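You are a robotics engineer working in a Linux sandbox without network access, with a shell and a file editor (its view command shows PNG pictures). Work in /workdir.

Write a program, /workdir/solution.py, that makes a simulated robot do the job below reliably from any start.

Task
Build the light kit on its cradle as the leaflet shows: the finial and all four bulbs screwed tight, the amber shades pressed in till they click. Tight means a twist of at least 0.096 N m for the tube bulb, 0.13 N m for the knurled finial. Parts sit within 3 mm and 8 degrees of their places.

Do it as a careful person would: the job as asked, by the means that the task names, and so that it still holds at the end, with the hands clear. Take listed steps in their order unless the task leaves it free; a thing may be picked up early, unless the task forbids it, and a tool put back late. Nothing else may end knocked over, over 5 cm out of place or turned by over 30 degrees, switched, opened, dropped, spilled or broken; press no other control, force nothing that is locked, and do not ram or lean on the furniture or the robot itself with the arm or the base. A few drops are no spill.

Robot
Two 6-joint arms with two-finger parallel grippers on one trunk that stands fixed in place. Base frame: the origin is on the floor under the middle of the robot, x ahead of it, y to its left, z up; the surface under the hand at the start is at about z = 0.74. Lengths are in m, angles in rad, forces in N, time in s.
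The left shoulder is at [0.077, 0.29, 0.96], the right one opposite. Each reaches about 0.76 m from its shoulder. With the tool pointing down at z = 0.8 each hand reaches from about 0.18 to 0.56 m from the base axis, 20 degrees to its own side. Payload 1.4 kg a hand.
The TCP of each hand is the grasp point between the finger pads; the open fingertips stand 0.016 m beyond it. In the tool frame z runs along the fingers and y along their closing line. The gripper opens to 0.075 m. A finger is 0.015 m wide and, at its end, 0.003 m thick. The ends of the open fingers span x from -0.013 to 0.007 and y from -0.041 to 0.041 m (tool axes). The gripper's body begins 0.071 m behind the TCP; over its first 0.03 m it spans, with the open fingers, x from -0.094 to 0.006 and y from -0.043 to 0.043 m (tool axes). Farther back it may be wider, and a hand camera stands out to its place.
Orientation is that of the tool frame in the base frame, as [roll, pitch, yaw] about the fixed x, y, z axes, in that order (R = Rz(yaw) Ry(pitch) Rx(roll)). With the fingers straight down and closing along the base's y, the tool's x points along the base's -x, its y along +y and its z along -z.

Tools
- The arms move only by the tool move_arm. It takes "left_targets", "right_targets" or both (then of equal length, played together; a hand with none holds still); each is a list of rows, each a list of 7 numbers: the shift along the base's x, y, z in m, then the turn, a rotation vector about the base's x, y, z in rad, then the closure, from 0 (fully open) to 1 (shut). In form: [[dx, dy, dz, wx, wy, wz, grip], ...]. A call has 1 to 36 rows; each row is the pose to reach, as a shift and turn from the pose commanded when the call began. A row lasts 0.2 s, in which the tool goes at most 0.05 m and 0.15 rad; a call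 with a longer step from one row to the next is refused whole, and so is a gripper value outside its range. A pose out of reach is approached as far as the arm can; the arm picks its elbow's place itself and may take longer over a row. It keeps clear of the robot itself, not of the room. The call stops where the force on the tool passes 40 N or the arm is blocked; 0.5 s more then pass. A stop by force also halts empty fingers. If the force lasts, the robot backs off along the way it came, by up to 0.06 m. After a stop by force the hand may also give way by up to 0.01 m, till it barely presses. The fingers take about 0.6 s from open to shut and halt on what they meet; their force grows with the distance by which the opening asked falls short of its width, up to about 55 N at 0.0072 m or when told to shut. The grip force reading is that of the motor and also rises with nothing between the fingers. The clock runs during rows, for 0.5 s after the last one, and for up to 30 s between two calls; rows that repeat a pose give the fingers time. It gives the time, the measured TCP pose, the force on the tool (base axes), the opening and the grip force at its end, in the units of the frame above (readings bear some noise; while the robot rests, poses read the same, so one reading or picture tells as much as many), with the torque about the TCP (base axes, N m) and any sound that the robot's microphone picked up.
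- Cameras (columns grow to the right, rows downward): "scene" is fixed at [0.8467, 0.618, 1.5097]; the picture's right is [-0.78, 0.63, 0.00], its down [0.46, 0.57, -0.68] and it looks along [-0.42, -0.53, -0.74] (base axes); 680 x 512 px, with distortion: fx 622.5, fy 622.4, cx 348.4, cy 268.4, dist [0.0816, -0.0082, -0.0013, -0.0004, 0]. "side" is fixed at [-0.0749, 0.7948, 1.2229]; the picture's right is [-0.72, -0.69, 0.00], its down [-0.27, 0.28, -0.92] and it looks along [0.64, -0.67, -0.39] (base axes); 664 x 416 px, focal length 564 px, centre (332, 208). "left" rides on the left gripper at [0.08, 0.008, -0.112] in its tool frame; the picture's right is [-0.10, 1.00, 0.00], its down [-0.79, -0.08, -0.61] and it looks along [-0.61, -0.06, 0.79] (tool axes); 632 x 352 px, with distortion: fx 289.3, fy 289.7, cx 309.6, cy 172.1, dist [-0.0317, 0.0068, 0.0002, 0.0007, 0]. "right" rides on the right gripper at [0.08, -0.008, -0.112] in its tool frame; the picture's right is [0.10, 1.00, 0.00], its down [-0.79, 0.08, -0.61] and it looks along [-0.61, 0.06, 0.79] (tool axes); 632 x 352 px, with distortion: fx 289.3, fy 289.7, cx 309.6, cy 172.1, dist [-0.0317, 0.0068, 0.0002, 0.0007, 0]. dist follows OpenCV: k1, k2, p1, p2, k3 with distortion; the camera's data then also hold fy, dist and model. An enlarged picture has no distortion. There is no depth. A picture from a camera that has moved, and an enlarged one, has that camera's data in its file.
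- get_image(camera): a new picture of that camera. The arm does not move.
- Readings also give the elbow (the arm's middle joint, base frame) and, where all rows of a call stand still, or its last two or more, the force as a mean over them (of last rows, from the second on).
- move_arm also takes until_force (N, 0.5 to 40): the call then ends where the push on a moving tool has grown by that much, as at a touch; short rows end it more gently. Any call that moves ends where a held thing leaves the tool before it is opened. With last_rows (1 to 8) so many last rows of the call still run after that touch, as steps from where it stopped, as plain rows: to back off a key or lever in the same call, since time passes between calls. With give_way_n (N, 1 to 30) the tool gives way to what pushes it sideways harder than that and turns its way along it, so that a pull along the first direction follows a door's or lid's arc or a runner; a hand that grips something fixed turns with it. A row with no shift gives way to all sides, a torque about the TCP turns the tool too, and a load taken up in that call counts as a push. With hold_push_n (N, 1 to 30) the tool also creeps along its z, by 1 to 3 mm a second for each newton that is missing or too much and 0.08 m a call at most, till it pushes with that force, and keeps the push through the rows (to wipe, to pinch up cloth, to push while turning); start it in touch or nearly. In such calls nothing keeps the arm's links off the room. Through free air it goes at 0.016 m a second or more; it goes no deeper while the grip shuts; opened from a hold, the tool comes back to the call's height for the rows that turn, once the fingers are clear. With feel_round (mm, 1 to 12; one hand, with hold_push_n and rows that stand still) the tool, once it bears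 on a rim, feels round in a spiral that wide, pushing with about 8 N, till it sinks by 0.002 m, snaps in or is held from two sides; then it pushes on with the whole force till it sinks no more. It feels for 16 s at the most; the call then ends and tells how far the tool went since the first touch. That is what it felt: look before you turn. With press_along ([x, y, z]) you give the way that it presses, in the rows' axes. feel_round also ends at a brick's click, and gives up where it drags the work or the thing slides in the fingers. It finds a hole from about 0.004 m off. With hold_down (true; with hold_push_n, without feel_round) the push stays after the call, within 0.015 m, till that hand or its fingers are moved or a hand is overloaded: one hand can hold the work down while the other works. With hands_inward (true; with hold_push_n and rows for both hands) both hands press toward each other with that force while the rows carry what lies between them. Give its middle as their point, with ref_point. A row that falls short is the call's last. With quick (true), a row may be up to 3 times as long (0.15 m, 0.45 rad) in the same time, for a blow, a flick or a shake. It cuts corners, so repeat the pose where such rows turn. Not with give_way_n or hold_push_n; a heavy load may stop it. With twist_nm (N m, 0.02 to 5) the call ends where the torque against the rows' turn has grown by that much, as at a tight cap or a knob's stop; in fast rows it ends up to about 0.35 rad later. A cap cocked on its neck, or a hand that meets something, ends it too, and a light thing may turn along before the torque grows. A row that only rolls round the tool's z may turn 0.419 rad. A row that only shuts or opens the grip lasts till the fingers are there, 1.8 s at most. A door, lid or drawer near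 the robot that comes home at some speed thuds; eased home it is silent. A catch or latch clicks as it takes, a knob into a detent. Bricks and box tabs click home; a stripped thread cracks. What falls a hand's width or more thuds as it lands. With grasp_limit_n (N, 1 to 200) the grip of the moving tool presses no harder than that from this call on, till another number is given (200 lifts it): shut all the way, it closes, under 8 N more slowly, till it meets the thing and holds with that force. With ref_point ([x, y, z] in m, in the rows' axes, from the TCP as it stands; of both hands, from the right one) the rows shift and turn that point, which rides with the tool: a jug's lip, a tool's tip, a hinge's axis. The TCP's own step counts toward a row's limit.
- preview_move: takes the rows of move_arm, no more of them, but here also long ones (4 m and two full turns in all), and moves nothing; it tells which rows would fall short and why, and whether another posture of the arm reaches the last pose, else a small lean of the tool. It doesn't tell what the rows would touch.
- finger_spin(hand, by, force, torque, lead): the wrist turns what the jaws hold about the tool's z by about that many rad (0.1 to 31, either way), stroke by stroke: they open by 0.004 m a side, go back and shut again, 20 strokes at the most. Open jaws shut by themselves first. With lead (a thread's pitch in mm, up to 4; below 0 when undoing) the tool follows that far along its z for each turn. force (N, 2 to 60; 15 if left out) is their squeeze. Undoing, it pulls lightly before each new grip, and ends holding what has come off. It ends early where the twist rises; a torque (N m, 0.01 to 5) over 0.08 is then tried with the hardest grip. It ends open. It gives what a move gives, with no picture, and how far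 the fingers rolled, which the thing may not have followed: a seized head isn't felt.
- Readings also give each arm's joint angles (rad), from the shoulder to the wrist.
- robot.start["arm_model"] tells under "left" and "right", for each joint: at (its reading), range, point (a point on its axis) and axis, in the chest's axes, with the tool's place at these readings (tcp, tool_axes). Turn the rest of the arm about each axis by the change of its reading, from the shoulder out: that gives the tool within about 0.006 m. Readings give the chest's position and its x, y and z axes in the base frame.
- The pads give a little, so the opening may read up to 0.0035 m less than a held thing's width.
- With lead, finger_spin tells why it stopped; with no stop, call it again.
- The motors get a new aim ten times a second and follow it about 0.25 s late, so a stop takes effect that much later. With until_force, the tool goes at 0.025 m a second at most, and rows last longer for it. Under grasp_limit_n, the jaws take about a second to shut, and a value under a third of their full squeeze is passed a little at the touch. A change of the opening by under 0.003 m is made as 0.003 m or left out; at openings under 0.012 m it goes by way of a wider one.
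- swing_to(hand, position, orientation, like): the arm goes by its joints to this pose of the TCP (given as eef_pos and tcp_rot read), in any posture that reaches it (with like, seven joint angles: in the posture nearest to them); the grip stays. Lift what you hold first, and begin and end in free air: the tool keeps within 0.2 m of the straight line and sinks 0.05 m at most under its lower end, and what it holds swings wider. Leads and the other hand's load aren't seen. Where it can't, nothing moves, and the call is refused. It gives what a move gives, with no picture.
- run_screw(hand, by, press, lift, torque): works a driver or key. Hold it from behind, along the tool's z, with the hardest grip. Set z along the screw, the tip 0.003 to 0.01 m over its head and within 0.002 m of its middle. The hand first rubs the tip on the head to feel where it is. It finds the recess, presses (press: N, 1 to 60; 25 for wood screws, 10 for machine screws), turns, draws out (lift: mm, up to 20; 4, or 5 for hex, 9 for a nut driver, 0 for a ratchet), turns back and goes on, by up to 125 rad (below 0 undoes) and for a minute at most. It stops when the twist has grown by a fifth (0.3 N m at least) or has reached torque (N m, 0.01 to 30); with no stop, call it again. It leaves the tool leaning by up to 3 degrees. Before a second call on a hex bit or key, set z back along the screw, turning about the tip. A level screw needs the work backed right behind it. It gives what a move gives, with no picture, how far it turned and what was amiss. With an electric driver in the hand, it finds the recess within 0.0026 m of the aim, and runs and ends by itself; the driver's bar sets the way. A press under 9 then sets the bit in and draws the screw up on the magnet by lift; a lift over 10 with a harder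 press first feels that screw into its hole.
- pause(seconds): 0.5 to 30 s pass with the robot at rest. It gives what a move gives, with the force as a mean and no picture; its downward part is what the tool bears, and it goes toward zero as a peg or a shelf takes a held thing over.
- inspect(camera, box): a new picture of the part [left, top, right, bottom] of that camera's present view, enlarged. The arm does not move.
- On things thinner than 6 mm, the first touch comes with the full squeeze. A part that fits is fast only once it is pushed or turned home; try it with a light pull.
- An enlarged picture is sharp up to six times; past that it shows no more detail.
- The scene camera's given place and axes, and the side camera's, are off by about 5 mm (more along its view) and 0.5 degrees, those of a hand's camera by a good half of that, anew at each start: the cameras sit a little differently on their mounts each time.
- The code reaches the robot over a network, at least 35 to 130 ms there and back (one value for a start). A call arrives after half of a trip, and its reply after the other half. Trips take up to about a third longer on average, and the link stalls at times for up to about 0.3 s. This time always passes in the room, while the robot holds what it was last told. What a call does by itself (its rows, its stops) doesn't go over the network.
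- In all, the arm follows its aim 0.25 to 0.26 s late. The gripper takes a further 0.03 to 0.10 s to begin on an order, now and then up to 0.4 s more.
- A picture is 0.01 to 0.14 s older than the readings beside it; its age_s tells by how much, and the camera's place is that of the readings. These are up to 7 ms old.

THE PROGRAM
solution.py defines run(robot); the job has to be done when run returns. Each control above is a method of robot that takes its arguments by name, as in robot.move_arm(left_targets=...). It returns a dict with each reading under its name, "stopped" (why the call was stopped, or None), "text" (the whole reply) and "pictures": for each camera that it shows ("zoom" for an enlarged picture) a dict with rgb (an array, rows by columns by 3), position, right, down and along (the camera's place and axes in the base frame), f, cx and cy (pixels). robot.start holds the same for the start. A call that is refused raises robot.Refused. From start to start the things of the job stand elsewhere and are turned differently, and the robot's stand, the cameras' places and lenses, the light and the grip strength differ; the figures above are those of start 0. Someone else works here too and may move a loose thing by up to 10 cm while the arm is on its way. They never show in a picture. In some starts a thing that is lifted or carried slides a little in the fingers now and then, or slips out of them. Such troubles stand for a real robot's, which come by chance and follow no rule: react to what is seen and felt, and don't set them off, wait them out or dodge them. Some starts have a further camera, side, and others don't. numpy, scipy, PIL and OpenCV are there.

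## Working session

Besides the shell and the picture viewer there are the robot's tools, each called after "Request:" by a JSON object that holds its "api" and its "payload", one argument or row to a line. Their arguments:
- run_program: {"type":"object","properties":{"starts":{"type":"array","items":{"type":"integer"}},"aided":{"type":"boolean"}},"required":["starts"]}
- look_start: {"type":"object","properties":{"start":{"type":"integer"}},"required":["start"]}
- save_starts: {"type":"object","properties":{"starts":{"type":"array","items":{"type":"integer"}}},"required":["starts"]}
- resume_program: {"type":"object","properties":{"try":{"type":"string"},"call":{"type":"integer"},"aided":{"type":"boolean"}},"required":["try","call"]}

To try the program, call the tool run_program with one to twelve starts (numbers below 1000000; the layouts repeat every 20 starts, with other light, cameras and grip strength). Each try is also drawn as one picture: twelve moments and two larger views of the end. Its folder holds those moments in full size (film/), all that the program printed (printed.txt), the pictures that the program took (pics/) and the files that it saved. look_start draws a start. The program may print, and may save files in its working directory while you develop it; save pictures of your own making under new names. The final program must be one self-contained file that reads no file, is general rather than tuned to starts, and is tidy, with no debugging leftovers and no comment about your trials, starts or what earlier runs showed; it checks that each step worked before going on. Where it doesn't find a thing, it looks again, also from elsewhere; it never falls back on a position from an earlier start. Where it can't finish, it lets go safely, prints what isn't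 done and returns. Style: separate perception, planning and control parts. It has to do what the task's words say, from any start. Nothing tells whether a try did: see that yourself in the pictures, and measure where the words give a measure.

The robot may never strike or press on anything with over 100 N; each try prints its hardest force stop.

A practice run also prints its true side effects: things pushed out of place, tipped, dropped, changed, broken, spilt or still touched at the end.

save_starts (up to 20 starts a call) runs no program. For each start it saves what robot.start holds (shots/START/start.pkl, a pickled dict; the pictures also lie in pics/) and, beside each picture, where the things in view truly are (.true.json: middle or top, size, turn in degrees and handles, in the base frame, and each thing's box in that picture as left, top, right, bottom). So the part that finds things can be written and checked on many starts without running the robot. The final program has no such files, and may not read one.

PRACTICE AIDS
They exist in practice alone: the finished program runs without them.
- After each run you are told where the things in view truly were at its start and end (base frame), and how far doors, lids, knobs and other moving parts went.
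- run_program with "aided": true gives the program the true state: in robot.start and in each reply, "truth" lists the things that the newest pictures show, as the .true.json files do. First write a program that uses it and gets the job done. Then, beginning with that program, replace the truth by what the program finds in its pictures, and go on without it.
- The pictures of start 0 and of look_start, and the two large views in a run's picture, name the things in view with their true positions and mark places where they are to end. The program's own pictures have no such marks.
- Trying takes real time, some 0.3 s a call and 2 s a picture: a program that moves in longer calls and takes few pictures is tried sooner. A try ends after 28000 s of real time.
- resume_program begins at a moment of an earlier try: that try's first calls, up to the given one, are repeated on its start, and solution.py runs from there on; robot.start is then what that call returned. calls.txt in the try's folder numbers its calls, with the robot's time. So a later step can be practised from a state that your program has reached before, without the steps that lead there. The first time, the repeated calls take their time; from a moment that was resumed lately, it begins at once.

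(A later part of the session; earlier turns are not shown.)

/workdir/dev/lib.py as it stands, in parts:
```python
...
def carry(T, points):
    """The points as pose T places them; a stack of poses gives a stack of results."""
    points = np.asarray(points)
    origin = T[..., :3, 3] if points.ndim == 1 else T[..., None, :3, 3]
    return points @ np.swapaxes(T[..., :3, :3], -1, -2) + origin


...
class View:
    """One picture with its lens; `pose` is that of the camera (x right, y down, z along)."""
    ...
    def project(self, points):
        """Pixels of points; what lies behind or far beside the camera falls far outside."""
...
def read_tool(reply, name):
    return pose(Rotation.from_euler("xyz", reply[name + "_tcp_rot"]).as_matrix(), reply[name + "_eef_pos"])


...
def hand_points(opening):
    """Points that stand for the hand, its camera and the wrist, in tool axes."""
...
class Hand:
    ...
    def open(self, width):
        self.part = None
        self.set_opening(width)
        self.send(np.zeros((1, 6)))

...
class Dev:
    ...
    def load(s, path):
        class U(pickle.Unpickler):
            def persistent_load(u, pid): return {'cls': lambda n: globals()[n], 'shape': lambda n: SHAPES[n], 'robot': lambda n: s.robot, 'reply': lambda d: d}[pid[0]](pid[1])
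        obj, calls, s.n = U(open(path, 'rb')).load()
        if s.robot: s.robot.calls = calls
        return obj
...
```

```bash
cd /workdir && cat dev/s6_control.py dev/devkit.py dev/cfg_drop.py dev/build.py dev/ed.py dev/lg.sh dev/show.py
```

```text
# ============================================================================
# Control
# ============================================================================


class Setback(Exception):
    """A step went wrong in a way that another attempt may mend."""


class Hand:
    """Moves one hand to true poses in the kit's frame."""
    FREE = np.zeros(3)
    ROWS = 24       # in one call, so that it turns by less than half a turn

    def __init__(self, robot, scene, name):
        self.robot, self.scene, self.name, self.arm = robot, scene, name, scene.arms[name]
        self.closure, self.reply = 0.0, robot.start
        self.part = None                # what it carries
        self.load = self.FREE           # the force on the tool for which the present command allows
        self.shortfall = np.zeros(6)    # how much further it was told to go than it went

    @property
    def pose(self):
        return self.arm.tool.pose

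    @property
    def twist(self):
        """The torque, in N m, with which the hand turns something clockwise as seen from above."""
        return self.reply[self.name + "_ft_torque"][2]

    @property
    def heard(self):
        return str(self.reply.get("heard", ""))

    def send(self, shifts, **options):
        """Plays rows of six numbers with the present grip; tells why they were stopped, or None."""
        rows, before = [[*map(float, shift), self.closure] for shift in shifts], self.arm.joints.reading
        self.reply = self.robot.move_arm(**{self.name + "_targets": rows}, **options)
        self.scene.read(self.reply)
        self.shortfall = self.shortfall + shifts[-1] - gap(before, self.arm.joints.reading)
        stop = self.reply["stopped"]
        DEV.moved(self, rows, options)  # DEV
        if stop:
            self.load, self.shortfall = self.FREE, np.zeros(6)
        if self.part and ("left the tool" in (stop or "") or self.arm.opening < self.part.shape.radius / 2):
            raise Setback(f"the {self.part.kind} left the fingers")
        return stop

    def follow(self, poses, loads=None, **options):
        """Goes through poses, one a row, bearing a force at each; tells why it was stopped, or None."""
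        loads = np.broadcast_to(self.FREE if loads is None else loads, (len(poses), 3))
        poses = within_limits(self.arm, poses)
        commands = self.arm.commands_for(np.concatenate([[self.pose], poses]), np.vstack([self.load, loads]))
        self.load = loads[-1]
        for first in range(0, len(poses), self.ROWS):
            stop = self.send([gap(commands[first], T) for T in commands[first + 1:first + 1 + self.ROWS]], **options)
            if stop:
                return stop
        return None

    def glide(self, goal, **options):
        """Goes straight to a pose."""
        return self.follow(pace([self.pose, goal], 0.015, 0.1), **options)

    def travel(self, goal):
        """Goes to a pose over everything that stands in between."""
        points = hand_points(self.arm.opening)
        if self.part:
            points = np.vstack([points, carry(inv(self.pose), self.part.points)])
        relief = Relief(self.scene.without(self.part), 15 * MM)
        relief.top = np.maximum(relief.top, max((SHAPES[kind].height for kind in self.scene.missing()), default=TABLE))
        stop = self.follow(pace(plan_route(self.pose, goal, points, relief), 0.03, 0.12))
        if stop:
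            raise Setback(f"the {self.name} hand was {stop}")

    def settle(self, goal, sideways, upward):
        """Corrects the soft arm's place till it is near enough to a pose; fails if something is in its way."""
        self.shortfall = np.zeros(6)
        for _ in range(6):
            error = gap(self.pose, goal)
            if norm(error[:2]) < sideways and abs(error[2]) < upward and norm(error[3:5]) < 1.2 * DEG:
                return
            if norm(self.shortfall[:3]) > 30 * MM:
                break
            self.glide(goal)
        error = gap(self.pose, goal)
        DEV.say('unsettled', error * 1000, self.shortfall * 1000)  # DEV
        if norm(error[:2]) > sideways + 2 * MM or abs(error[2]) > upward + 3 * MM:
            self.ease()
            raise Setback(f"the {self.name} hand doesn't get to its place")

    def ease(self):
        """Takes back the part of its last commands that the hand couldn't follow."""
        rows = 1 + int(max(norm(self.shortfall[:3]) / 0.03, norm(self.shortfall[3:]) / 0.1))
        self.send(np.outer(np.arange(1, rows + 1) / rows, -self.shortfall))
        self.shortfall = np.zeros(6)

    def lower(self, goal):
        """Goes down to a pose, or till the hand meets something."""
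        for _ in range(4):
            height, self.shortfall = self.pose[2, 3], np.zeros(6)
            if not self.glide(goal, until_force=4) and self.shortfall[2] < -3 * MM:
                self.shortfall *= (0, 0, 0.7, 0, 0, 0)
                self.ease()
            if self.pose[2, 3] < goal[2, 3] + 7 * MM or self.pose[2, 3] > height - MM:
                return

    def press(self, force):
        """Pushes down on what it holds, up to a force in N, and lets up again, without leaving its place.

        The push leans a little with the fingers, which spares the soft wrist.
        """
        outward = unit((self.pose[:3, 3] - self.arm.shoulder) * (1, 1, 0))
        way = UP - 0.45 * (self.pose[:3, 2] @ outward) * outward
        levels = np.arange(force, 0, -0.5)
        commands = self.arm.commands_for(np.array([self.pose] * len(levels)), np.outer(levels, way))
        peak = next(level for level, T in zip(levels, commands) if norm(gap(commands[-1], T)[:3]) < 0.19)
        shares = np.r_[np.linspace(0, 1, 14)[1:], 1, np.linspace(1, 0, 10)]
        DEV.say('press', peak)  # DEV
        self.follow(np.array([self.pose] * len(shares)), np.outer(shares * peak, way))

    def screw_poses(self, place, angles):
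        """The poses that follow the thread of a place clockwise by some angles."""
        drops = np.outer(angles * THREADS[place.kind][0] / (2 * np.pi), UP)
        return shifted(hinge(place.foot, -np.outer(angles, UP)) @ self.pose, -drops)

    def turn_screw(self, place, last_yaw, push=0.0):
        """Turns what it holds clockwise as far as a yaw, pushing with some N; tells whether it met resistance."""
        angle = yaw_of(self.pose) - last_yaw
        poses = self.screw_poses(place, np.linspace(0, angle, 2 + int(abs(angle) / 0.125))[1:])
        stop = self.follow(poses, push * UP, twist_nm=0.14)
        if push and not stop:
            self.follow(self.pose[None])
        return bool(stop) or self.twist > 0.14

    def tighten(self, place, last_yaw):
        """Turns on in small steps till the twist is well over what is tight; gives the highest twist felt."""
        highest = 0
        for _ in range(14):
            if highest > THREADS[place.kind][1] + 0.2 or yaw_of(self.pose) < last_yaw - 5 * DEG:
                break
            self.follow(self.screw_poses(place, np.array([3, 3]) * DEG))
            highest = max(highest, self.twist)
            print('%.2f' % self.twist, end=' ')  # DEV
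        return highest

    def set_opening(self, width):
        """Sets the opening for the next move."""
        self.closure = float(np.clip(1 - width / 0.075, 0, 1))

    def open(self, width):
        self.part = None
        self.set_opening(width)
        self.send(np.zeros((1, 6)))

    def holds(self, kind):
        """Whether the opening is that of fingers shut on a part of some kind."""
        return self.closure == 1 and -7 * MM < self.arm.opening - 2 * SHAPES[kind].radius < 2 * MM

    def squeeze(self, kind):
        self.closure = 1.0
        self.send(np.zeros((1, 6)), grasp_limit_n=GRIPS[kind].force)
        if not self.holds(kind):
            raise Setback(f"the fingers missed the {kind}")
import pickle, os, sys, time, json
np.set_printoptions(precision=2, suppress=True, linewidth=170)
class Proxy:
    def __init__(s, robot): s._r = robot; s.start = robot.start; s.Refused = robot.Refused; s.calls = 0; s.truth = dict(robot.start).get('truth'); s.time = robot.start['time']
    def __getattr__(s, name):
        f = getattr(s._r, name)
        def call(**kw):
            r = f(**kw); s.calls += 1
            if r.get('truth') is not None: s.truth = r['truth']
            s.time = r.get('time', s.time)
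            return r
        return call
class Dev:
    robot = None; n = 0; verbose = 1; images = True; log = []
    def wrap(s, robot): s.robot = Proxy(robot); return s.robot
    def say(s, *a, **k): print('[%d %.0fs]' % (s.robot.calls, s.robot.time), *a, flush=True, **k)
    stop_after = None; resume = None
    skip = False
    def missing(s, job):
        s.say('missing', job.scene.missing())
        if s.skip:
            for kind in job.scene.missing():
                print('Setback SKIP', kind); s.robot.get_image(camera='scene')
                PARTS[kind] -= 1; job.todo.remove([p for p in job.todo if p.kind == kind][-1])
            if s.skip == job.todo[0].name: pass
    def lifted(s, job): pass
    def setback(s, job): s.save(job, 'setback')
    def enough(s, job): return s.stop_after and s.stop_after not in [p.name for p in job.todo]
    def plan(s, part, goal, p): s.say('PLAN', s.describe(part, goal, p))
    def describe(s, part, goal, p):
        ends = [p.hold.tool(T, spin) for T, spin in ((part.pose, p.take_spin), (goal.home, p.put_spin))]
        return '%s %s %s%s c%.2f h%.0f l%.0f b%.0f %s %s' % (goal.name + (str((goal.foot * 1000).round()) + str(goal.home[:3, 2].round(1)) if goal.name == 'board' else ''), p.arm.name, (part.foot[:2] * 1000).round(), '' if part.axis[2] > .99 else part.axis.round(2), p.cost, p.hold.height * 1000, p.hold.lean / DEG, p.hold.setback * 1000,
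            ' '.join('%.0f/%.0f' % (yaw_of(T) / DEG, np.arctan2(-T[2, 0], -T[2, 2]) / DEG) for T in ends), (np.array(p.sweep) / DEG).round())
    def run(s, robot):
        robot = s.wrap(robot); out = sys.stdout; sys.stdout = open('log.txt', 'w', buffering=1)
        try:
            if s.resume:
                start = os.getcwd().split('_start')[-1]
                job = s.load(s.resume.replace('#', start))
            else: job = Job(robot)
            job.work()
        except Exception:
            import traceback; print('Setback CRASH', traceback.format_exc())
        finally:
            sys.stdout = out; L = open('log.txt').read().split('\n')
            print('%d calls %.0f s;' % (robot.calls, robot.time), sum(l.startswith('Done') for l in L), 'done;', *[l[8:70] + ';' for l in L if 'Setback' in l and 'injected' not in l][:8], L[-2][:100])
    def looked(s, scene, arm, sights, confirmed, part=None):
        s.n += 1
        allm = np.concatenate([[0.], *confirmed.values()])
        low = ['%s%.2f' % (getattr(b, 'kind', 'tool'), np.mean(m)) for b, m in confirmed.items() if len(m) >= 15 and np.mean(m) < 0.25 and getattr(b, 'kind', '') in PARTS and not b.mounted]
        if s.verbose and (low or s.verbose > 1): s.say('look', s.n, arm.name, '%d pts %.2f' % (len(allm), allm.mean()), *low)
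        with open('looks.pkl', 'ab') as f:
            pickle.dump(dict(n=s.n, arm=arm.name, calls=[g.view.call for g in sights], cam=arm.camera.pose, board=scene.board.pose, things=[(t.kind, t.pose, t.parent is not None, t.support) for t in scene.things], hands=[(a.tool.pose, a.opening) for a in scene.arms.values()], part=scene.things.index(part) if part in scene.things else None), f)
        if not s.images: return
        ims = []
        for g in sights:
            v = g.view; v.pose = g.camera.pose; o = g.predict(v); im = v.rgb.astype(np.uint8).copy()
            for p in o.pixels: cv2.circle(im, tuple(np.round(p * 16).astype(int).tolist()), 14, (255, 0, 0), -1, cv2.LINE_AA, 4)
            ims.append(cv2.resize(im, (632, 352)))
        cv2.imwrite('look%03d.jpg' % s.n, np.hstack(ims)[:, :, ::-1], [cv2.IMWRITE_JPEG_QUALITY, 88])
    def moved(s, hand, rows, options):
        r = hand.reply; h = hand.name
        if s.verbose > 1 or r['stopped'] or 'reach' in r['text'] or 'heard' in r:
            extra = [l for l in r['text'].split('\n') if not l.startswith(('left_', 'right_', 'time', 'chest', 'left joints', 'right joints'))]
            s.say(h[0], len(rows), 'rows', hand.pose[:3, 3] * 1000, 'F', np.array(r[h + '_contact_force']), 'T', np.array(r[h + '_ft_torque']), 'w %.1f g %.0f' % (r[h + '_grip_width'] * 1000, r[h + '_gripper_force']), options or '', *[e[:150] for e in extra])
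    def sought(s, part, scores, slight, motions):
        if scores.max() > scores[slight].max() + 0.03: s.say('JUMP', part.kind, '%.2f>%.2f' % (scores.max(), scores[slight].max()), gap(part.pose, motions[scores.argmax()] @ part.pose) * 1000)
    def tell(s, tag, part):
        s.say(tag, '#%d' % s.n, part.kind, (part.foot * 1000).round(1), 'tilt', (part.axis[:2] / DEG).round(1) if part.upright else part.axis, 'sup %.2f' % part.support)
    def save(s, obj, tag=''):
        class P(pickle.Pickler):
            def persistent_id(p, o):
                if isinstance(o, type) and globals().get(o.__name__) is o: return ('cls', o.__name__)
                if isinstance(o, Shape): return ('shape', [k for k, v in SHAPES.items() if v is o][0])
                if o is s.robot: return ('robot', '')
                if isinstance(o, dict) and 'pictures' in o and 'text' in o: return ('reply', {k: v for k, v in o.items() if k != 'pictures'})
        with open('ck%04d.pkl' % s.robot.calls, 'wb') as f: P(f).dump((obj, s.robot.calls, s.n))
        s.say('checkpoint', tag)
    def load(s, path):
        class U(pickle.Unpickler):
            def persistent_load(u, pid): return {'cls': lambda n: globals()[n], 'shape': lambda n: SHAPES[n], 'robot': lambda n: s.robot, 'reply': lambda d: d}[pid[0]](pid[1])
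        obj, calls, s.n = U(open(path, 'rb')).load()
        if s.robot: s.robot.calls = calls
        return obj
DEV = Dev()
def nominal(scene):
    c = np.array([.523, .16]); parts = {}
    def add(k, x, y, z=0.):
        t = scene.add(k, pose(p=(x - c[0], y - c[1], z)), spread((1, 1, .1), .1)); parts.setdefault(k, []).append(t)
    add('cap', .383, .16); add('neck', .383, .228); add('pin', .383, .228); add('finial', .383, .092)
    for x in (.503, .593):
        for y in (-.11, -.02): add('cup', x, y)
    for y in (.296, .354, .412, .47): add('sleeve', .413, y); add('peg', .413, y)
    for y in (.035, -.028, -.091, -.154): add('bulb', .413, y, .003); add('holder', .413, y)
    for x in (.498, .593):
        for y in (.335, .43): add('shade', x, y)
    return parts
START=int(os.getcwd().split('_start')[-1]); RNG=np.random.default_rng(START)
KINDS=globals().get('KINDS',list(PARTS)); pending=list(KINDS); DEV.dropping=None
def let_go(hand,poses):
    hand.set_opening(open_width(hand.part.kind)); DEV.say('DROP',hand.part.kind,(hand.part.foot*1000).round()); _follow(hand,poses); raise Setback('injected')
def lifted(job):
    hand=job.hand
    if hand.part.kind in pending:
        pending.remove(hand.part.kind)
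        if RNG.random()<.4: let_go(hand,[shifted(hand.pose,UP*.01)]*2)
        DEV.dropping=int(RNG.integers(3,8))
DEV.lifted=lifted
_follow=Hand.follow
def follow(hand,poses,*a,**k):
    if DEV.dropping and hand.part and len(poses)>4:
        n=min(DEV.dropping,len(poses)-3); DEV.dropping=None; _follow(hand,poses[:n]); let_go(hand,poses[n:n+2])
    return _follow(hand,poses,*a,**k)
Hand.follow=follow
_work=Job.work
def work(self):
    if not self.scene.things:
        self.find_kit(); self.find_parts(self.todo[0]); side=('near left','near right','far left')[START%3]
        self.todo=[p for p in self.todo if p.kind in KINDS and (p.name==p.kind or p.name.startswith(side))]
        for kind in PARTS:
            ps=self.scene.loose(kind)
            for i in RNG.permutation(len(ps))[1:]: ps[i].mounted=True
    self.ATTEMPTS=4; failed=[]
    while self.todo:
        _work(self)
        if self.todo:
            p=self.todo.pop(0); failed.append(p.name); self.setbacks=0; self.scene.lost=[]; self.robot.get_image(camera='scene'); DEV.say('GIVE UP',p.name)
            if p.kind in self.scene.missing(): PARTS[p.kind]-=1
            if p.kind in ('cap','neck'): self.todo=[q for q in self.todo if q.kind not in ('neck','finial')]
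            if p.kind=='cup': self.todo=[q for q in self.todo if q.kind not in ('sleeve','shade')]
    print('failed',failed)
Job.work=work
if START%6: Job.screw_down=Job.press_home=lambda s,p:None
import glob,sys,re,os
os.chdir(os.path.dirname(os.path.abspath(__file__)))
def build(extra=None,final=False,out='../solution.py'):
    src=''.join(open(f).read() for f in sorted(glob.glob('s[0-9]_*.py')))
    if final: src=''.join(l for l in src.splitlines(True) if not l.rstrip().endswith('# DEV'))
    for e in extra or []: src+='\n\n'+open(e).read()
    open(out,'w').write(src.rstrip()+'\n')
if __name__=='__main__':
    a=sys.argv[1:]
    build(['devkit.py'],out='lib.py')
    if a==['final']: build(final=True)
    elif a: build(['devkit.py']+[x for x in a if x!='dev'])
F=dict(a='s1_base.py',m='s2_models.py',v='s3_vision.py',b='s4_belief.py',p='s5_plan.py',c='s6_control.py',j='s7_job.py',k='devkit.py')
def sub(key, old, new):
    path='/workdir/dev/'+F[key]; s=open(path).read(); assert s.count(old)==1, (path, s.count(old), old); open(path,'w').write(s.replace(old,new))
def cut(key, start, end, new):
    """replace from start up to (not including) end"""
    path='/workdir/dev/'+F[key]; s=open(path).read(); assert s.count(start)==1, (path, s.count(start), start)
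    i=s.index(start); j=s.index(end,i+1) if end else len(s); open(path,'w').write(s[:i]+new+s[j:])
#!/bin/bash
# lg.sh RUN : compact log
sed -e 's/ rows \[/ r [/' -e "s/{'until_force': [0-9]*} stopped in row \([0-9]*\).*/UF\1/" -e "s/{'twist_nm': [0-9.]*} stopped in row \([0-9]*\).*/TW\1/" -e 's/  */ /g' -e 's/\[ /[/g' -e 's/0000000000000001//' /workdir/runs/$1/log.txt | grep -v -e checkpoint | cut -c1-${2:-170}
import sys,cv2,numpy as np
ims=[]; half=False
for a in sys.argv[1:]:
    if a=='-z': half=True
    elif 'start' in a: d=a
    else: ims.append(cv2.imread(f'/workdir/runs/{d}/look{int(a):03d}.jpg'))
if half:
    ims=[i[:,-632:] for i in ims]; ims+=[ims[0]*0]*(len(ims)%2); ims=[np.hstack(ims[k:k+2]) for k in range(0,len(ims),2)]
im=np.vstack([i if i.shape[1]>700 else np.hstack([i,i*0]) for i in ims])
cv2.imwrite('/workdir/tmp/a.png',cv2.resize(im,None,fx=.8,fy=.8,interpolation=cv2.INTER_AREA))
```

```bash
cd /workdir && cat dev/s3_vision.py; cat dev/rp.py dev/dry.py
```

```text
# ============================================================================
# Perception: pictures and outlines
# ============================================================================


class View:
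    """One picture with its lens; `pose` is that of the camera (x right, y down, z along)."""

    def __init__(self, picture):
        self.rgb = np.asarray(picture["rgb"], np.float32)
        self.smooth = cv2.GaussianBlur(self.rgb, (0, 0), 0.8)
        self.size = np.array(self.rgb.shape[1::-1])
        self.f = np.array([picture["f"], picture.get("fy") or picture["f"]])
        self.centre = np.array([picture["cx"], picture["cy"]]) - 0.5
        dist = picture.get("dist")
        self.dist = np.zeros(5) if dist is None else np.asarray(dist, float)
        axes = np.array([picture["right"], picture["down"], picture["along"]], float).T
        self.pose = pose(nearest_rotation(axes), picture["position"])

    @property
    def eye(self):
        return self.pose[:3, 3]

    def local(self, points):
        return (points - self.eye) @ self.pose[:3, :3]

    def project(self, points):
        """Pixels of points; what lies behind or far beside the camera falls far outside."""
        p = self.local(np.asarray(points))
        x, y = np.clip(p[..., 0] / np.maximum(p[..., 2], 1e-6), -2, 2), np.clip(p[..., 1] / np.maximum(p[..., 2], 1e-6), -2, 2)
        k1, k2, p1, p2, k3 = self.dist
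        r2 = x * x + y * y
        scale = 1 + r2 * (k1 + r2 * (k2 + r2 * k3))
        return np.stack([x * scale + 2 * p1 * x * y + p2 * (r2 + 2 * x * x),
                         y * scale + 2 * p2 * x * y + p1 * (r2 + 2 * y * y)], -1) * self.f + self.centre

    def rays(self, pixels):
        flat = ((np.asarray(pixels, float) - self.centre) / self.f).reshape(-1, 1, 2)
        if self.dist.any():
            flat = cv2.undistortPoints(flat, np.eye(3), self.dist)
        return unit(np.c_[flat[:, 0], np.ones(len(flat))]) @ self.pose[:3, :3].T

    def inside(self, pixels, margin=3):
        return ((pixels > margin) & (pixels < self.size - 1 - margin)).all(-1)

    def colours(self, pixels):
        """Interpolated colours at an array of pixels (rows x columns x 2)."""
        return cv2.remap(self.smooth, pixels.astype(np.float32), None, cv2.INTER_LINEAR,
                         borderMode=cv2.BORDER_REPLICATE)

    def pull(self, points, normals):
        """How many pixels each point goes along its picture normal per metre along the base's axes."""
        base = self.project(points)
        return np.stack([((self.project(points + 1e-5 * axis) - base) * normals).sum(1) / 1e-5
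                         for axis in np.eye(3)], 1)


class Solid:
    """A shape at a pose."""

    def __init__(self, kind, at):
        self.kind, self.shape, self.pose = kind, SHAPES[kind], at

    @property
    def foot(self):
        return self.pose[:3, 3]

    @property
    def axis(self):
        return self.pose[:3, 2]

    @property
    def middle(self):
        return self.foot + self.axis * self.shape.height / 2

    @property
    def upright(self):
        return self.axis[2] > 0.99

    @property
    def bound(self):
        return np.hypot(self.shape.radius, self.shape.height / 2)

    @property
    def points(self):
        """Points on the rings of its profile."""
        around = np.arange(16) * np.pi / 8
        return carry(self.pose, np.vstack([np.c_[r * np.cos(around), r * np.sin(around), z + 0 * around]
                                           for r, z in zip(self.shape.r, self.shape.z)]))

    def contour(self, view, spacing):
        """Outline points and tangents, about `spacing` pixels apart."""
        step = spacing * norm(self.middle - view.eye) / view.f[0]
        points, tangents = self.shape.contour(carry(inv(self.pose), view.eye), step)
        return carry(self.pose, points), tangents @ self.pose[:3, :3].T

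    def trace(self, eye, rays):
        """Where rays enter the solid: their indices, distances (per band) and the colours met first."""
        to_middle = self.middle - eye
        near = np.flatnonzero(to_middle @ to_middle - np.maximum(rays @ to_middle, 0) ** 2 < self.bound ** 2)
        start, ways = carry(inv(self.pose), eye), rays[near] @ self.pose[:3, :3]
        t = self.shape.crossings(start, ways)
        hit = np.isfinite(t).any(1)
        near, ways, t = near[hit], ways[hit], t[hit]
        band = t.argmin(1)
        outward = unit((start + ways * t.min(1)[:, None]) * (1, 1, 0))
        normal = self.shape.normal[band]
        facing_up = normal[:, 0] * (outward @ self.pose[2, :3]) + normal[:, 1] * self.pose[2, 2]
        return near, t, self.shape.paint[band] * (0.62 + 0.38 * facing_up)[:, None]


class Board:
    """The blue board that carries the cradle; its pose is that of the kit."""
    kind = "board"

    def __init__(self, at):
        self.pose = at

    def contour(self, view, spacing):
        points, tangents = [], []
        for a, b in zip(BOARD, np.roll(BOARD, -1, axis=0)):
            share = np.linspace(0.02, 0.98, int(norm(b - a) / 0.012))[:, None]
            points.append(np.c_[a + share * (b - a), 0 * share])
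            tangents.append(np.tile(np.r_[unit(b - a), 0], (len(share), 1)))
        return carry(self.pose, np.vstack(points)), np.vstack(tangents) @ self.pose[:3, :3].T

    def covers(self, points, margin=0.0):
        local = carry(inv(self.pose), points)[..., :2]
        return ((local > BOARD.min(0) - margin) & (local < BOARD.max(0) + margin)).all(-1)

    def level(self, spots):
        """The height of what lies under some spots."""
        return np.where(self.covers(spots), 0, TABLE)


def ground_points(eye, rays, board):
    """Where rays meet the level of the board."""
    return eye + rays * (board.pose[2, 3] - eye[2]) / np.minimum(rays[:, 2:], -1e-6)


def paint_rays(eye, rays, solids, board):
    """Distance to the first opaque solid, the colour to expect, and how sure that is, from -2 to 2."""
    ground = ground_points(eye, rays, board)
    colour = np.where(board.covers(ground)[:, None], COLOURS["board"], COLOURS["table"])
    sure = np.select([board.covers(ground), board.covers(ground, 0.02)], [2, 1], -2)
    depth = np.full(len(rays), np.inf)
    for solid in sorted(solids, key=lambda s: s.shape.clear):
        index, t, paint = solid.trace(eye, rays)
        if solid.shape.clear:
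            kept = 0.5 ** (t < depth[index, None]).sum(1)[:, None]
            colour[index] = colour[index] * kept + (paint + COLOURS["amber"]) / 2 * (1 - kept)
            sure[index] = np.minimum(sure[index], 1)
        else:
            front = t.min(1, initial=np.inf) < depth[index]
            index = index[front]
            depth[index], colour[index], sure[index] = t[front].min(1, initial=np.inf), paint[front], not solid.shape.shiny
    return depth, colour, sure


def hand_cover(tool, opening, margin=1.5 * MM):
    """A function that tells which points a hand at pose `tool` hides from a view."""
    blocks = [PALM_BLOCK] + [on_finger(b, side, opening) for b in FINGER_BLOCKS for side in (-1, 1)]
    faces = [ConvexHull(block).equations for block in blocks]

    def hidden(view, points):
        eye, points = carry(inv(tool), view.eye), carry(inv(tool), points)
        covered = np.zeros(len(points), bool)
        for face in faces:
            outside, rate = face[:, :3] @ eye + face[:, 3] - margin, (points - eye) @ face[:, :3].T
            t = -outside / np.where(rate == 0, 1e-12, rate)
            covered |= np.where(rate < 0, t, 0).max(1) < np.where(rate >= 0, t, 1).min(1).clip(max=1)
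        return covered

    return hidden


@dataclass
class Outline:
    """Visible edge points of some bodies in one view."""
    owner: np.ndarray       # index of the body
    points: np.ndarray
    pixels: np.ndarray
    normals: np.ndarray     # in the picture
    before: np.ndarray      # expected colour on the side from which the normal comes
    step: np.ndarray        # expected change of colour along the normal
    known: np.ndarray       # whether that change can be foreseen

    def __getitem__(self, keep):
        return Outline(*(value[keep] for value in vars(self).values()))

    def __len__(self):
        return len(self.owner)


def predict_outline(view, bodies, solids, board, hidden=None, spacing=6.0, margin=3):
    """The edges of `bodies` that neither `solids` nor the function `hidden` cover up."""
    owner, points, tangents = [np.zeros(0, int)], [np.zeros((0, 3))], [np.zeros((0, 3))]
    tags = [np.zeros(0)]  # DEV
    for index, body in enumerate(bodies):
        if isinstance(body, Solid):
            reach = 1.5 * body.bound * view.f[0] / max(view.local(body.middle)[2], 0.01)
            if not view.inside(view.project(body.middle), margin - reach):
                continue
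        p, t = body.contour(view, spacing)
        owner.append(np.full(len(p), index))
        points.append(p)
        tangents.append(t)
        tags.append(body.shape.last if isinstance(body, Solid) else np.zeros(len(p)))  # DEV
    owner, points, tangents = np.concatenate(owner), np.vstack(points), np.vstack(tangents)
    pixels = view.project(points)
    along = (view.project(points + 1e-4 * tangents) - pixels) * norm(points - view.eye)[:, None] / (1e-4 * view.f[0])
    keep = view.inside(pixels, margin) & (norm(along) > 0.15)
    if hidden is not None:
        keep[keep] = ~hidden(view, points[keep])
    owner, points, pixels, normals = owner[keep], points[keep], pixels[keep], unit(along[keep])[:, ::-1] * (1, -1)
    if not len(owner):
        return Outline(owner, points, pixels, normals, points, points, owner > 0)
    rays = view.rays(np.vstack([pixels, pixels - 1.5 * normals, pixels + 1.5 * normals]))
    depth, colour, sure = (x.reshape(3, len(owner), *x.shape[1:]) for x in paint_rays(view.eye, rays, solids, board))
    outline = Outline(owner, points, pixels, normals, colour[1], colour[2] - colour[1], sure[1] + sure[2] >= 2)
    good = (depth[0] > norm(points - view.eye) - 2 * MM) & (norm(outline.step) > 35)
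    predict_outline.tags = np.concatenate(tags)[keep][good]  # DEV
    return outline[good]


def finger_outline(view, tool, opening):
    """The straight edges of the dark fingers of a hand at pose `tool`."""
    points, tangents, within = [], [], []
    for side, (index, count) in itertools.product((-1, 1), enumerate((12, 14, 16 * (opening > 0.04), 3))):
        a, b, inner = carry(tool, on_finger(FINGER_EDGES[index], side, opening))
        points += list(np.linspace(a, b, count))
        tangents += [unit(b - a)] * count
        within += [inner] * count
    points, count = np.array(points), len(points)
    pixels = view.project(points)
    normals = unit(view.project(points + 1e-4 * np.array(tangents)) - pixels)[:, ::-1] * (1, -1)
    normals *= np.sign(((pixels - view.project(within)) * normals).sum(1))[:, None]
    outline = Outline(np.zeros(count, int), points, pixels, normals, *np.ones((2, count, 3)), np.ones(count, bool))
    return outline[view.inside(pixels)]


def edge_strength(view, outline, reach):
    """How like the expected edge the picture is at whole-pixel offsets -reach..reach along the normals."""
    offsets = np.arange(-reach - 1, reach + 2)
    line = outline.pixels[:, None] + offsets[:, None] * outline.normals[:, None]
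    side = 1.5 * (outline.normals[:, ::-1] * (-1, 1))[:, None]
    colours = (view.colours(line - side) + view.colours(line) + view.colours(line + side)) / 3
    change = (colours[:, 2:] - colours[:, :-2]) / 2
    signed = (change * unit(outline.step)[:, None]).sum(2)
    return np.where(outline.known[:, None], signed - 0.5 * np.sqrt(np.maximum(norm(change) ** 2 - signed ** 2, 0)),
                    0.7 * norm(change))


def find_edges(view, outline, reach):
    """Offset along the normal to the best edge within each point's reach, and a weight from 0 (none) to 1."""
    widest = int(np.ceil(reach.max()))
    strength = edge_strength(view, outline, widest + 1)
    before, here, after = strength[:, :-2], strength[:, 1:-1], strength[:, 2:]
    offsets = np.arange(-widest, widest + 1)
    share = np.abs(offsets) / np.ceil(reach)[:, None]
    merit = ((here >= before) & (here > after) & (share <= 1)) * np.sqrt(np.maximum(here, 0)) * np.exp(-share ** 2)
    best = np.arange(len(outline)), merit.argmax(1)
    a, b, c = before[best], here[best], after[best]
    offset = offsets[best[1]] + np.clip(0.5 * (a - c) / np.minimum(a - 2 * b + c, -1e-6), -0.5, 0.5)
    return offset, np.clip((b - 2.5) / 6, 0, 1) * (merit[best] > 0)


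def best_shift(view, outline, doubt):
    """The shift in the picture that lays the outline best on edges; `doubt` is the shift's covariance in pixels."""
    gx, gy = (cv2.Sobel(view.smooth, cv2.CV_32F, *d, scale=1 / 8) for d in ((1, 0), (0, 1)))
    reach = int(min(3 * np.sqrt(doubt.diagonal().max()) + 2, 0.25 * view.size[0]))
    stride = max(1, reach // 25)
    pad = ((reach, reach), (reach, reach), (0, 0))
    gx, gy = (np.pad(cv2.blur(g, (stride + 1, stride + 1)) * (stride + 1) ** 0.5, pad) for g in (gx, gy))
    total = 0
    for k in np.linspace(0, len(outline) - 1, min(len(outline), 500)).astype(int):
        u, v = np.round(outline.pixels[k]).astype(int)
        window = np.s_[v:v + 2 * reach + 1:stride, u:u + 2 * reach + 1:stride]
        change = gx[window] * outline.normals[k, 0] + gy[window] * outline.normals[k, 1]
        total = total + np.clip(change @ unit(outline.step[k]) if outline.known[k] else 0.5 * norm(change), -4, 8)
    shifts = np.stack(np.meshgrid(*[np.arange(-reach, reach + 1, stride)] * 2), -1).reshape(-1, 2)
    unlikely = ((shifts @ np.linalg.inv(doubt + np.eye(2) * stride ** 2)) * shifts).sum(1)
    return shifts[np.argmax(total.ravel() * np.exp(-unlikely / 30))]


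def pixel_rays(view):
    """The rays of every second pixel, and a function that spreads a value for each of them over the picture."""
    pixels = np.stack(np.meshgrid(*(np.arange(0, size, 2) for size in view.size)), -1)
    return view.rays(pixels.reshape(-1, 2)), lambda values: cv2.resize(
        np.float32(values).reshape(pixels.shape[:2]), view.size.tolist())


def open_parts(view, solids, hidden):
    """A picture that is 1 where neither the solids nor the function `hidden` fill the view, else 0."""
    rays, picture = pixel_rays(view)
    filled = hidden(view, view.eye + 0.25 * rays)
    for solid in solids:
        filled[solid.trace(view.eye, rays)[0]] = True
    return cv2.erode(picture(~filled), np.ones((5, 5)))


def strange_parts(view, board, mask):
    """A picture that is 1 where the hue is not that of the board, or of the table beside it, else 0."""
    rays, picture = pixel_rays(view)
    ground = ground_points(view.eye, rays, board)
    on_board, near_board = (picture(board.covers(ground, margin)) > 0.5 for margin in (0, 0.02))
    hue = np.log(view.smooth + 10)
    hue -= hue.mean(2, keepdims=True)
    strange = np.ones(mask.shape, np.float32)
    for zone in (on_board, ~on_board):
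        if len(usual := hue[zone & near_board & (mask > 0.5)]):
            strange[zone] = np.clip(norm(hue[zone] - np.median(usual, 0)) / 0.1 - 1, 0, 1)
    return cv2.morphologyEx(strange, cv2.MORPH_OPEN, np.ones((5, 5)))


def sample(picture, pixels):
    return cv2.remap(picture, pixels.astype(np.float32), None, cv2.INTER_NEAREST)


def likeness(view, outline, motions, blur, mask=None):
    """How like the outline the picture is, up to 1, after each of a stack of motions.

    Colours are compared `blur` pixels to either side of it, and only where `mask` is 1.
    """
    if not len(outline):
        return np.zeros(len(motions))
    pixels = view.project(carry(motions, outline.points))
    before, after = (view.colours(pixels + side * blur * outline.normals) for side in (-1, 1))
    signed, size = ((after - before) * unit(outline.step)).sum(2), norm(after - before)
    tint = np.log((before + after + 40) / (2 * outline.before + outline.step + 40))
    shade = tint.mean(2)
    alike = np.exp(-(shade / 0.7) ** 2 - (norm(tint - shade[..., None]) / 0.45) ** 2)
    merit = np.where(outline.known, (2 * signed - size) * np.where(2 * signed > size, alike, 1), 0.5 * size) / (size + 20)
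    seen = view.inside(pixels) * 1.0
    if mask is not None:
        seen *= sample(mask, pixels)
    return (np.maximum(merit, -0.3) * seen).sum(1) / (0.7 * seen.sum(1) + 0.3 * len(outline) + 10)


def sharpness(view, outline, motions, blur, clear):
    """How many points of the outline lie on edges of any brightness after each of a stack of motions; and of how many.

    Edges count more where the hue changes (toward amber, into a `clear` thing) and where the motions move them.
    """
    if not len(outline):
        return 0, 0
    pixels = view.project(carry(motions, outline.points))
    across, along = blur * outline.normals, blur * outline.normals[:, ::-1] * (1, -1)
    before, after, left, right = (view.colours(pixels + offset) for offset in (-across, across, -along, along))
    tint, expected = np.log((after + 15) / (before + 15)), np.log1p(outline.step / (outline.before + 15))
    if clear:
        hue = np.maximum(0.7 * (tint[..., 0] - tint[..., 2]) * np.sign(expected[:, 0] - expected[:, 2]), 0)
    else:
        hue = norm(tint - tint.mean(2, keepdims=True)) + 0.04
    size = norm(after - before)
    merit = np.maximum(size - 2 * norm(right - left), 0) / (size + 15) * (0.2 + 0.8 * hue / (hue + 0.08))
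    travel = pixels - pixels.mean(0)
    moving = np.abs((travel * outline.normals).sum(2)).sum(0) / (norm(travel).sum(0) + 1e-9)
    crowding = np.maximum(1 - norm(outline.pixels[:, None] - outline.pixels) / 4, 0).sum(1)
    weight = view.inside(pixels) * (0.3 + 0.7 * moving) / crowding
    return (merit * weight).sum(1), weight.sum(1)


def grid(low, high, step):
    """Spots on the ground that fill a rectangle."""
    x, y = (np.arange(a + step / 2, b, step) for a, b in zip(low, high))
    return np.stack(np.meshgrid(x, y, 0.0), -1).reshape(-1, 3)


def shifts_within(reach, step):
    """A stack of level shifts."""
    return pose(p=grid([-reach - step / 2] * 2, [reach + step / 2] * 2, step))


def rest_poses(kind, fallen):
    """The poses in which a kind of part can be found over the origin; only the upright one unless it has fallen."""
    shape, upright = SHAPES[kind], pose(p=UP * HOLDER_FLOOR * (kind == "bulb"))
    directions = range(96, 270 if shape.ends_alike else 456, 12)
    lying = [shape.resting(0 * UP, np.pi / 2, a * DEG) for a in directions if shape.height > shape.radius]
    return [upright] + fallen * (lying + [shape.resting(0 * UP, np.pi)] * (not shape.ends_alike))


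def scan(view, mask, strange, kind, rests, region, ground):
    """Poses within a rectangle, and how well the view shows a thing of some kind in each.

    The thing has to stand out in the picture `strange`. The function `ground` tells the height under spots.
    """
    tile, step = 0.06, (2.5 if len(rests) == 1 or SHAPES[kind].radius < 0.015 else 4) * MM
    poses, scores, offsets = [np.eye(4)[None]], [[0]], grid([-tile / 2] * 2, [tile / 2] * 2, step)
    for centre, level, rest in itertools.product(grid(region[0], np.add(region[1], tile / 2), tile), (0, TABLE), rests):
        solid = Solid(kind, shifted(rest, centre + UP * level))
        shifts = offsets[(ground(centre + offsets) == level) & ((centre + offsets)[:, :2] < region[1]).all(1)]
        if not len(shifts) or not view.inside(view.project(solid.middle), -60):
            continue
        body = view.project(shifts[:, None] + solid.middle + 0.8 * (solid.points[::5] - solid.middle))
        filling = sample(strange * mask, body).sum(1) / (0.7 * sample(mask, body).sum(1) + 0.1 * body.shape[1])
        shifts, filling = shifts[filling > 0.5], np.minimum(filling[filling > 0.5], 1)
        if len(shifts):
            under = Board(pose(p=centre + (0, 10 * (level < 0), 0)))
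            outline = predict_outline(view, [solid], [solid], under, spacing=1200 * step, margin=-40)
            outline.known[:] = True
            poses.append(shifted(solid.pose, shifts))
            scores.append(filling * likeness(view, outline, pose(p=shifts), 600 * step, mask))
    return np.vstack(poses), np.concatenate(scores)


class Guesses:
    """The results of scans of one view for some kinds of parts."""

    def __init__(self, scans):
        self.kinds = np.array([kind for kind, (_, scores) in scans.items() for _ in scores[scores > 0.1]], str)
        self.poses = np.vstack([np.zeros((0, 4, 4))] + [poses[scores > 0.1] for poses, scores in scans.values()])
        self.scores = np.concatenate([[]] + [scores[scores > 0.1] for _, scores in scans.values()])
        self.radii, heights = np.reshape([(SHAPES[kind].radius, SHAPES[kind].height) for kind in self.kinds], (-1, 2)).T
        self.middles = self.poses[:, :3, 3] + self.poses[:, :3, 2] * heights[:, None] / 2
        self.bounds = np.hypot(self.radii, heights / 2)

    def like(self, solid):
        return (self.kinds == solid.kind) & (norm(self.middles - solid.middle) < 1.2 * self.radii) & \
            (self.poses[:, :3, 2] @ solid.axis > 0.8)

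    def drop(self, solid):
        self.scores[self.like(solid)] = 0

    def explain(self, view, mask):
        """Weakens the guesses whose middles lie where a mask is 0."""
        columns, rows = np.clip(view.project(self.middles), 0, view.size - 1).astype(int).T
        self.scores *= 0.3 + 0.7 * mask[rows, columns]

    def rivals(self, view, kinds):
        """The best guess of some kinds, followed by other good ones for the same patch of the view."""
        scores, rivals = self.scores * np.isin(self.kinds, kinds), []
        if scores.max(initial=0) > 0.1:
            best, least = scores.argmax(), 0.6 * scores.max()
            apart = norm(np.cross(self.middles - view.eye, unit(self.middles[best] - view.eye)))
            scores[apart > 0.5 * (self.bounds + self.bounds[best])] = 0
            while len(rivals) < 5 and scores.max() > least:
                rivals.append(Solid(str(self.kinds[scores.argmax()]), self.poses[scores.argmax()]))
                scores[self.like(rivals[-1])] = 0
        return rivals
"""offline replay of looks"""
from lib import *
import glob
def looks(run):
    out=[]
    with open(f'/workdir/runs/{run}/looks.pkl','rb') as f:
        while True:
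            try: out.append(pickle.load(f))
            except EOFError: return out
@functools.cache
def pics(run):
    calls=[int(l.split()[0]) for l in open(f'/workdir/runs/{run}/calls.txt') if l[0].isdigit() and l.split()[3] in('get_image','inspect')]
    files=sorted((f for f in glob.glob(f'/workdir/runs/{run}/pics/*.png') if not f.split('/')[-1].startswith('000')),key=lambda f:int(f.split('/')[-1].split('_')[0]))
    return dict(zip(calls[::-1],files[::-1]))
def view_of(run,call,cam=None,first=0):
    p=pics(run)[call]
    d=json.load(open(p[:-4]+'.json')); d['rgb']=cv2.imread(p)[:,:,::-1]; v=View(d)
    if cam is not None: v.pose=cam
    return v
def world(L):
    solids=[Solid(k,T) for k,T,_,_ in L['things']]; covers=[hand_cover(*h) for h in L['hands']]
    return solids,Board(L['board']),lambda v,p:np.any([c(v,p) for c in covers],0)
from lib import *
import time
class R: pass
def fresh(st):
    r=R(); r.start=pickle.load(open(f'../shots/{st}/start.pkl','rb'))
    sc=Scene(r); sc.base.put(pose(p=(-.523,-.16,-.749)),Scene.FIXED)
    for k,p in KIT: sc.add(k,pose(p=p),Scene.FIXED).mounted=True
    nominal(sc); return sc
def fill(sc,place,active,say=True):
    hops=[]
    for _ in range(4):
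        t=time.time(); f=plan_supply(sc,place,active,3*MM) or plan_supply(sc,place,active,MM)
        if not f: return hops+['NONE %.0fs'%(time.time()-t)],active
        part,goal,p=f; active=p.arm; hops.append(DEV.describe(*f)+' %.1fs'%(time.time()-t))
        part.put(goal.home,Scene.FIXED)
        if goal is place:
            part.mounted=True; place.part=part
            if place.kind in THREADS or place.kind=='shade': hops.append('work '+DEV.describe(part,place,plan_work(sc,place,active,3*MM)).split(' c')[-1])
            break
    return hops,active
if __name__=='__main__':
  for st in map(int,sys.argv[1:]):
    sc=fresh(st); active=sc.arms['left']
    for place in leaflet():
        hops,active=fill(sc,place,active); print(' | '.join(hops))
```

```bash
cd /workdir && for s in 30 31 32 33; do echo == $s; grep -n -A1 -e "within reach" runs/026_start$s/log.txt | grep -v '^--' | cut -c1-100 | head -12; done; ls runs/026_start30 | grep -v look | tr '\n' ' '; grep -h "fitted" runs/026_start3*/log.txt | grep -v "tilt \[ *-*0\.[0-9]* *-*0\.[0-9]* *\] " | cut -c1-120 | head -50
```

```text
== 30
206:Setback: no sleeve is within reach
207-[403 506s] checkpoint setback
212:Setback: no sleeve is within reach
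213-[408 513s] checkpoint setback
218:Setback: no sleeve is within reach
219-[413 518s] checkpoint setback
274:Setback: no shade is within reach
275-[543 722s] checkpoint setback
282:Setback: no shade is within reach
283-[548 731s] checkpoint setback
290:Setback: no shade is within reach
291-[553 739s] checkpoint setback
== 31
300:Setback: no shade is within reach
301-[436 496s] checkpoint setback
308:Setback: no shade is within reach
309-[441 506s] checkpoint setback
317:Setback: no shade is within reach
318-[446 515s] checkpoint setback
== 32
86:Setback: no cap is within reach
87-[74 68s] checkpoint setback
93:Setback: no cap is within reach
94-[79 74s] checkpoint setback
100:Setback: no cap is within reach
101-[84 81s] checkpoint setback
195:Setback: no shade is within reach
196-[254 267s] checkpoint setback
202:Setback: no shade is within reach
203-[259 289s] checkpoint setback
209:Setback: no shade is within reach
210-[264 311s] checkpoint setback
== 33
84:Setback: no cap is within reach
85-[68 59s] checkpoint setback
91:Setback: no cap is within reach
92-[73 66s] checkpoint setback
98:Setback: no cap is within reach
99-[78 73s] checkpoint setback
182:Setback: no bulb is within reach
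183-[284 292s] checkpoint setback
191:Setback: no bulb is within reach
192-[289 305s] checkpoint setback
200:Setback: no bulb is within reach
201-[294 318s] checkpoint setback
calls.txt ck0062.pkl ck0099.pkl ck0110.pkl ck0138.pkl ck0152.pkl ck0296.pkl ck0306.pkl ck0383.pkl ck0397.pkl ck0403.pkl ck0408.pkl ck0413.pkl ck0429.pkl ck0524.pkl ck0538.pkl ck0543.pkl ck0548.pkl ck0553.pkl film film.png log.txt pics printed.txt solution.py [403 506s]    fitted #95 sleeve [  5.6 105.3  13.4] tilt [-0.99  0.11 -0.01] sup 0.92
[408 513s]    fitted #97 sleeve [  5.5 105.4  13.8] tilt [-0.99  0.11 -0.01] sup 0.94
[413 518s]    fitted #99 sleeve [  5.6 105.4  14. ] tilt [-0.99  0.11 -0.01] sup 0.97
[543 722s]    fitted #121 shade [ -5.5 115.9  22.9] tilt [ 0.72 -0.67  0.19] sup 0.60
[548 731s]    fitted #123 shade [ -8.3 115.8  28.2] tilt [ 0.76 -0.65  0.05] sup 0.52
[553 739s]    fitted #125 shade [ -8.7 115.7  28.6] tilt [ 0.76 -0.65  0.05] sup 0.51
[131 121s]    fitted #46 neck [-107.7   54.     8.8] tilt [-0.93  0.37  0.  ] sup 0.94
[253 257s]    fitted #71 cup [  21.3 -212.9    6.9] tilt [ 0.2  -0.14  0.97] sup 0.73
[303 311s]    fitted #82 sleeve [-87.  296.3  13.6] tilt [-0.41 -0.91 -0.  ] sup 0.94
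[314 326s]    fitted #86 sleeve [-89.5 296.9  13.2] tilt [-0.4  -0.92 -0.  ] sup 1.00
[325 340s]    fitted #90 sleeve [-89.5 296.9  13.2] tilt [-0.41 -0.91 -0.  ] sup 1.00
[398 429s]    fitted #106 bulb [-113.5 -144.2   76.2] tilt [ 0.13  0.04 -0.99] sup 0.49
[410 461s]    fitted #110 bulb [ -77.8 -187.5    6.2] tilt [-0.48  0.82  0.31] sup 0.48
[436 496s]    fitted #116 shade [-76.7 206.5  29.1] tilt [ 0.99  0.17 -0.01] sup 0.68
[441 506s]    fitted #118 shade [-76.4 206.5  28.2] tilt [ 0.99  0.17 -0.  ] sup 0.67
[446 515s]    fitted #120 shade [-76.4 206.4  28.3] tilt [ 0.99  0.17 -0.  ] sup 0.65
[74 68s]    fitted #35 cap [-152.    -9.7   14.3] tilt [ 0. -0. -1.] sup 0.86
[79 74s]    fitted #37 cap [-152.    -9.7   14.3] tilt [ 0. -0. -1.] sup 0.86
[84 81s]    fitted #39 cap [-152.    -9.7   14.2] tilt [ 0. -0. -1.] sup 0.86
[113 116s]    fitted #44 cup [  15.9 -151.5    7.5] tilt [0.23 0.16 0.96] sup 0.64
[254 267s]    fitted #76 shade [ -5.2 241.9  29.5] tilt [ 0.16  0.99 -0.01] sup 0.60
[259 289s]    fitted #78 shade [ -4.4 241.9  28.3] tilt [0.15 0.99 0.  ] sup 0.80
[264 311s]    fitted #80 shade [ -4.4 241.8  28.1] tilt [0.15 0.99 0.  ] sup 0.82
[68 59s]    fitted #32 cap [-84.9 -13.3  14. ] tilt [ 0. -0. -1.] sup 0.80
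[73 66s]    fitted #34 cap [-84.9 -13.2  14. ] tilt [ 0. -0. -1.] sup 0.78
[78 73s]    fitted #36 cap [-84.9 -13.3  13.9] tilt [ 0. -0. -1.] sup 0.77
[284 292s]    fitted #72 bulb [ -52.5 -279.7   13.5] tilt [-0.19  0.98  0.08] sup 0.59
[289 305s]    fitted #74 bulb [ -52.9 -280.7   13.5] tilt [-0.18  0.98  0.06] sup 0.68
[294 318s]    fitted #76 bulb [ -52.6 -280.3   12.8] tilt [-0.19  0.98  0.09] sup 0.70
```

```bash
cd /workdir && python3 -c "
import cv2,numpy as np
a=cv2.imread('start0/pics/000_scene.png'); b=cv2.imread('start0/pics/000_side.png'); print(a.shape,b.shape)
cv2.imwrite('tmp/a.png',np.hstack([cv2.resize(a,None,fx=1.2,fy=1.2),cv2.resize(b,(int(664*614/416),614))[:,:800]]))"; ls runs/023_start15/film | head -20
```

```text
(512, 680, 3) (416, 664, 3)
00_0s.png
01_49s.png
02_95s.png
03_155s.png
04_251s.png
05_395s.png
06_547s.png
07_731s.png
08_900s.png
09_1110s.png
10_1372s.png
11_1616s.png
```

View /workdir/tmp/a.png

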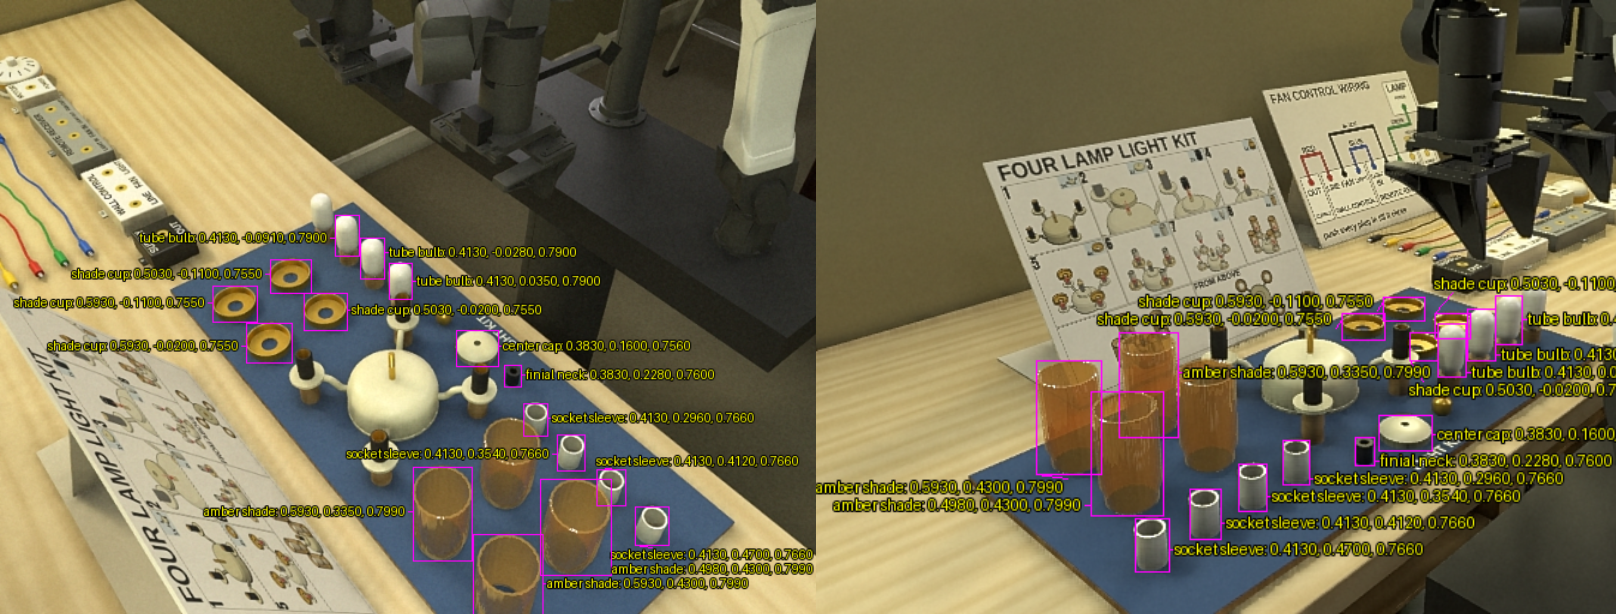

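```bash
cd /workdir/dev && cat > t40.py <<'E'
from lib import *
ims=[]
for st,cam in ((0,'side'),(0,'scene'),(3,'side'),(5,'side'),(7,'side'),(8,'side'),(2,'side'),(9,'side')):
    s=pickle.load(open(f'../shots/{st}/start.pkl','rb'))
    if cam not in s['pictures']: continue
    v=View(s['pictures'][cam]); T=read_tool(s,'left')
    c=v.project(carry(T,np.array([-.03,0,-.06]))); z=4
    x0,y0=np.clip((c-100).astype(int),0,v.size-200)
    im=cv2.resize(np.clip(255*(v.rgb[y0:y0+200,x0:x0+200]/255)**.55,0,255).astype(np.uint8),None,fx=z,fy=z,interpolation=cv2.INTER_CUBIC)
    im2=im.copy()
    for p in (v.project(carry(T,hand_points(.075)))-(x0,y0)+.5)*z: cv2.circle(im2,tuple(p.astype(int).tolist()),1,(255,0,0),-1)
    ims.append(np.vstack([im[100:700],im2[100:700]]))
    if len(ims)==2: break
cv2.imwrite('../tmp/a.png',np.hstack(ims)[:,:,::-1])
E
python3 t40.py
```

```text
(no output)
```

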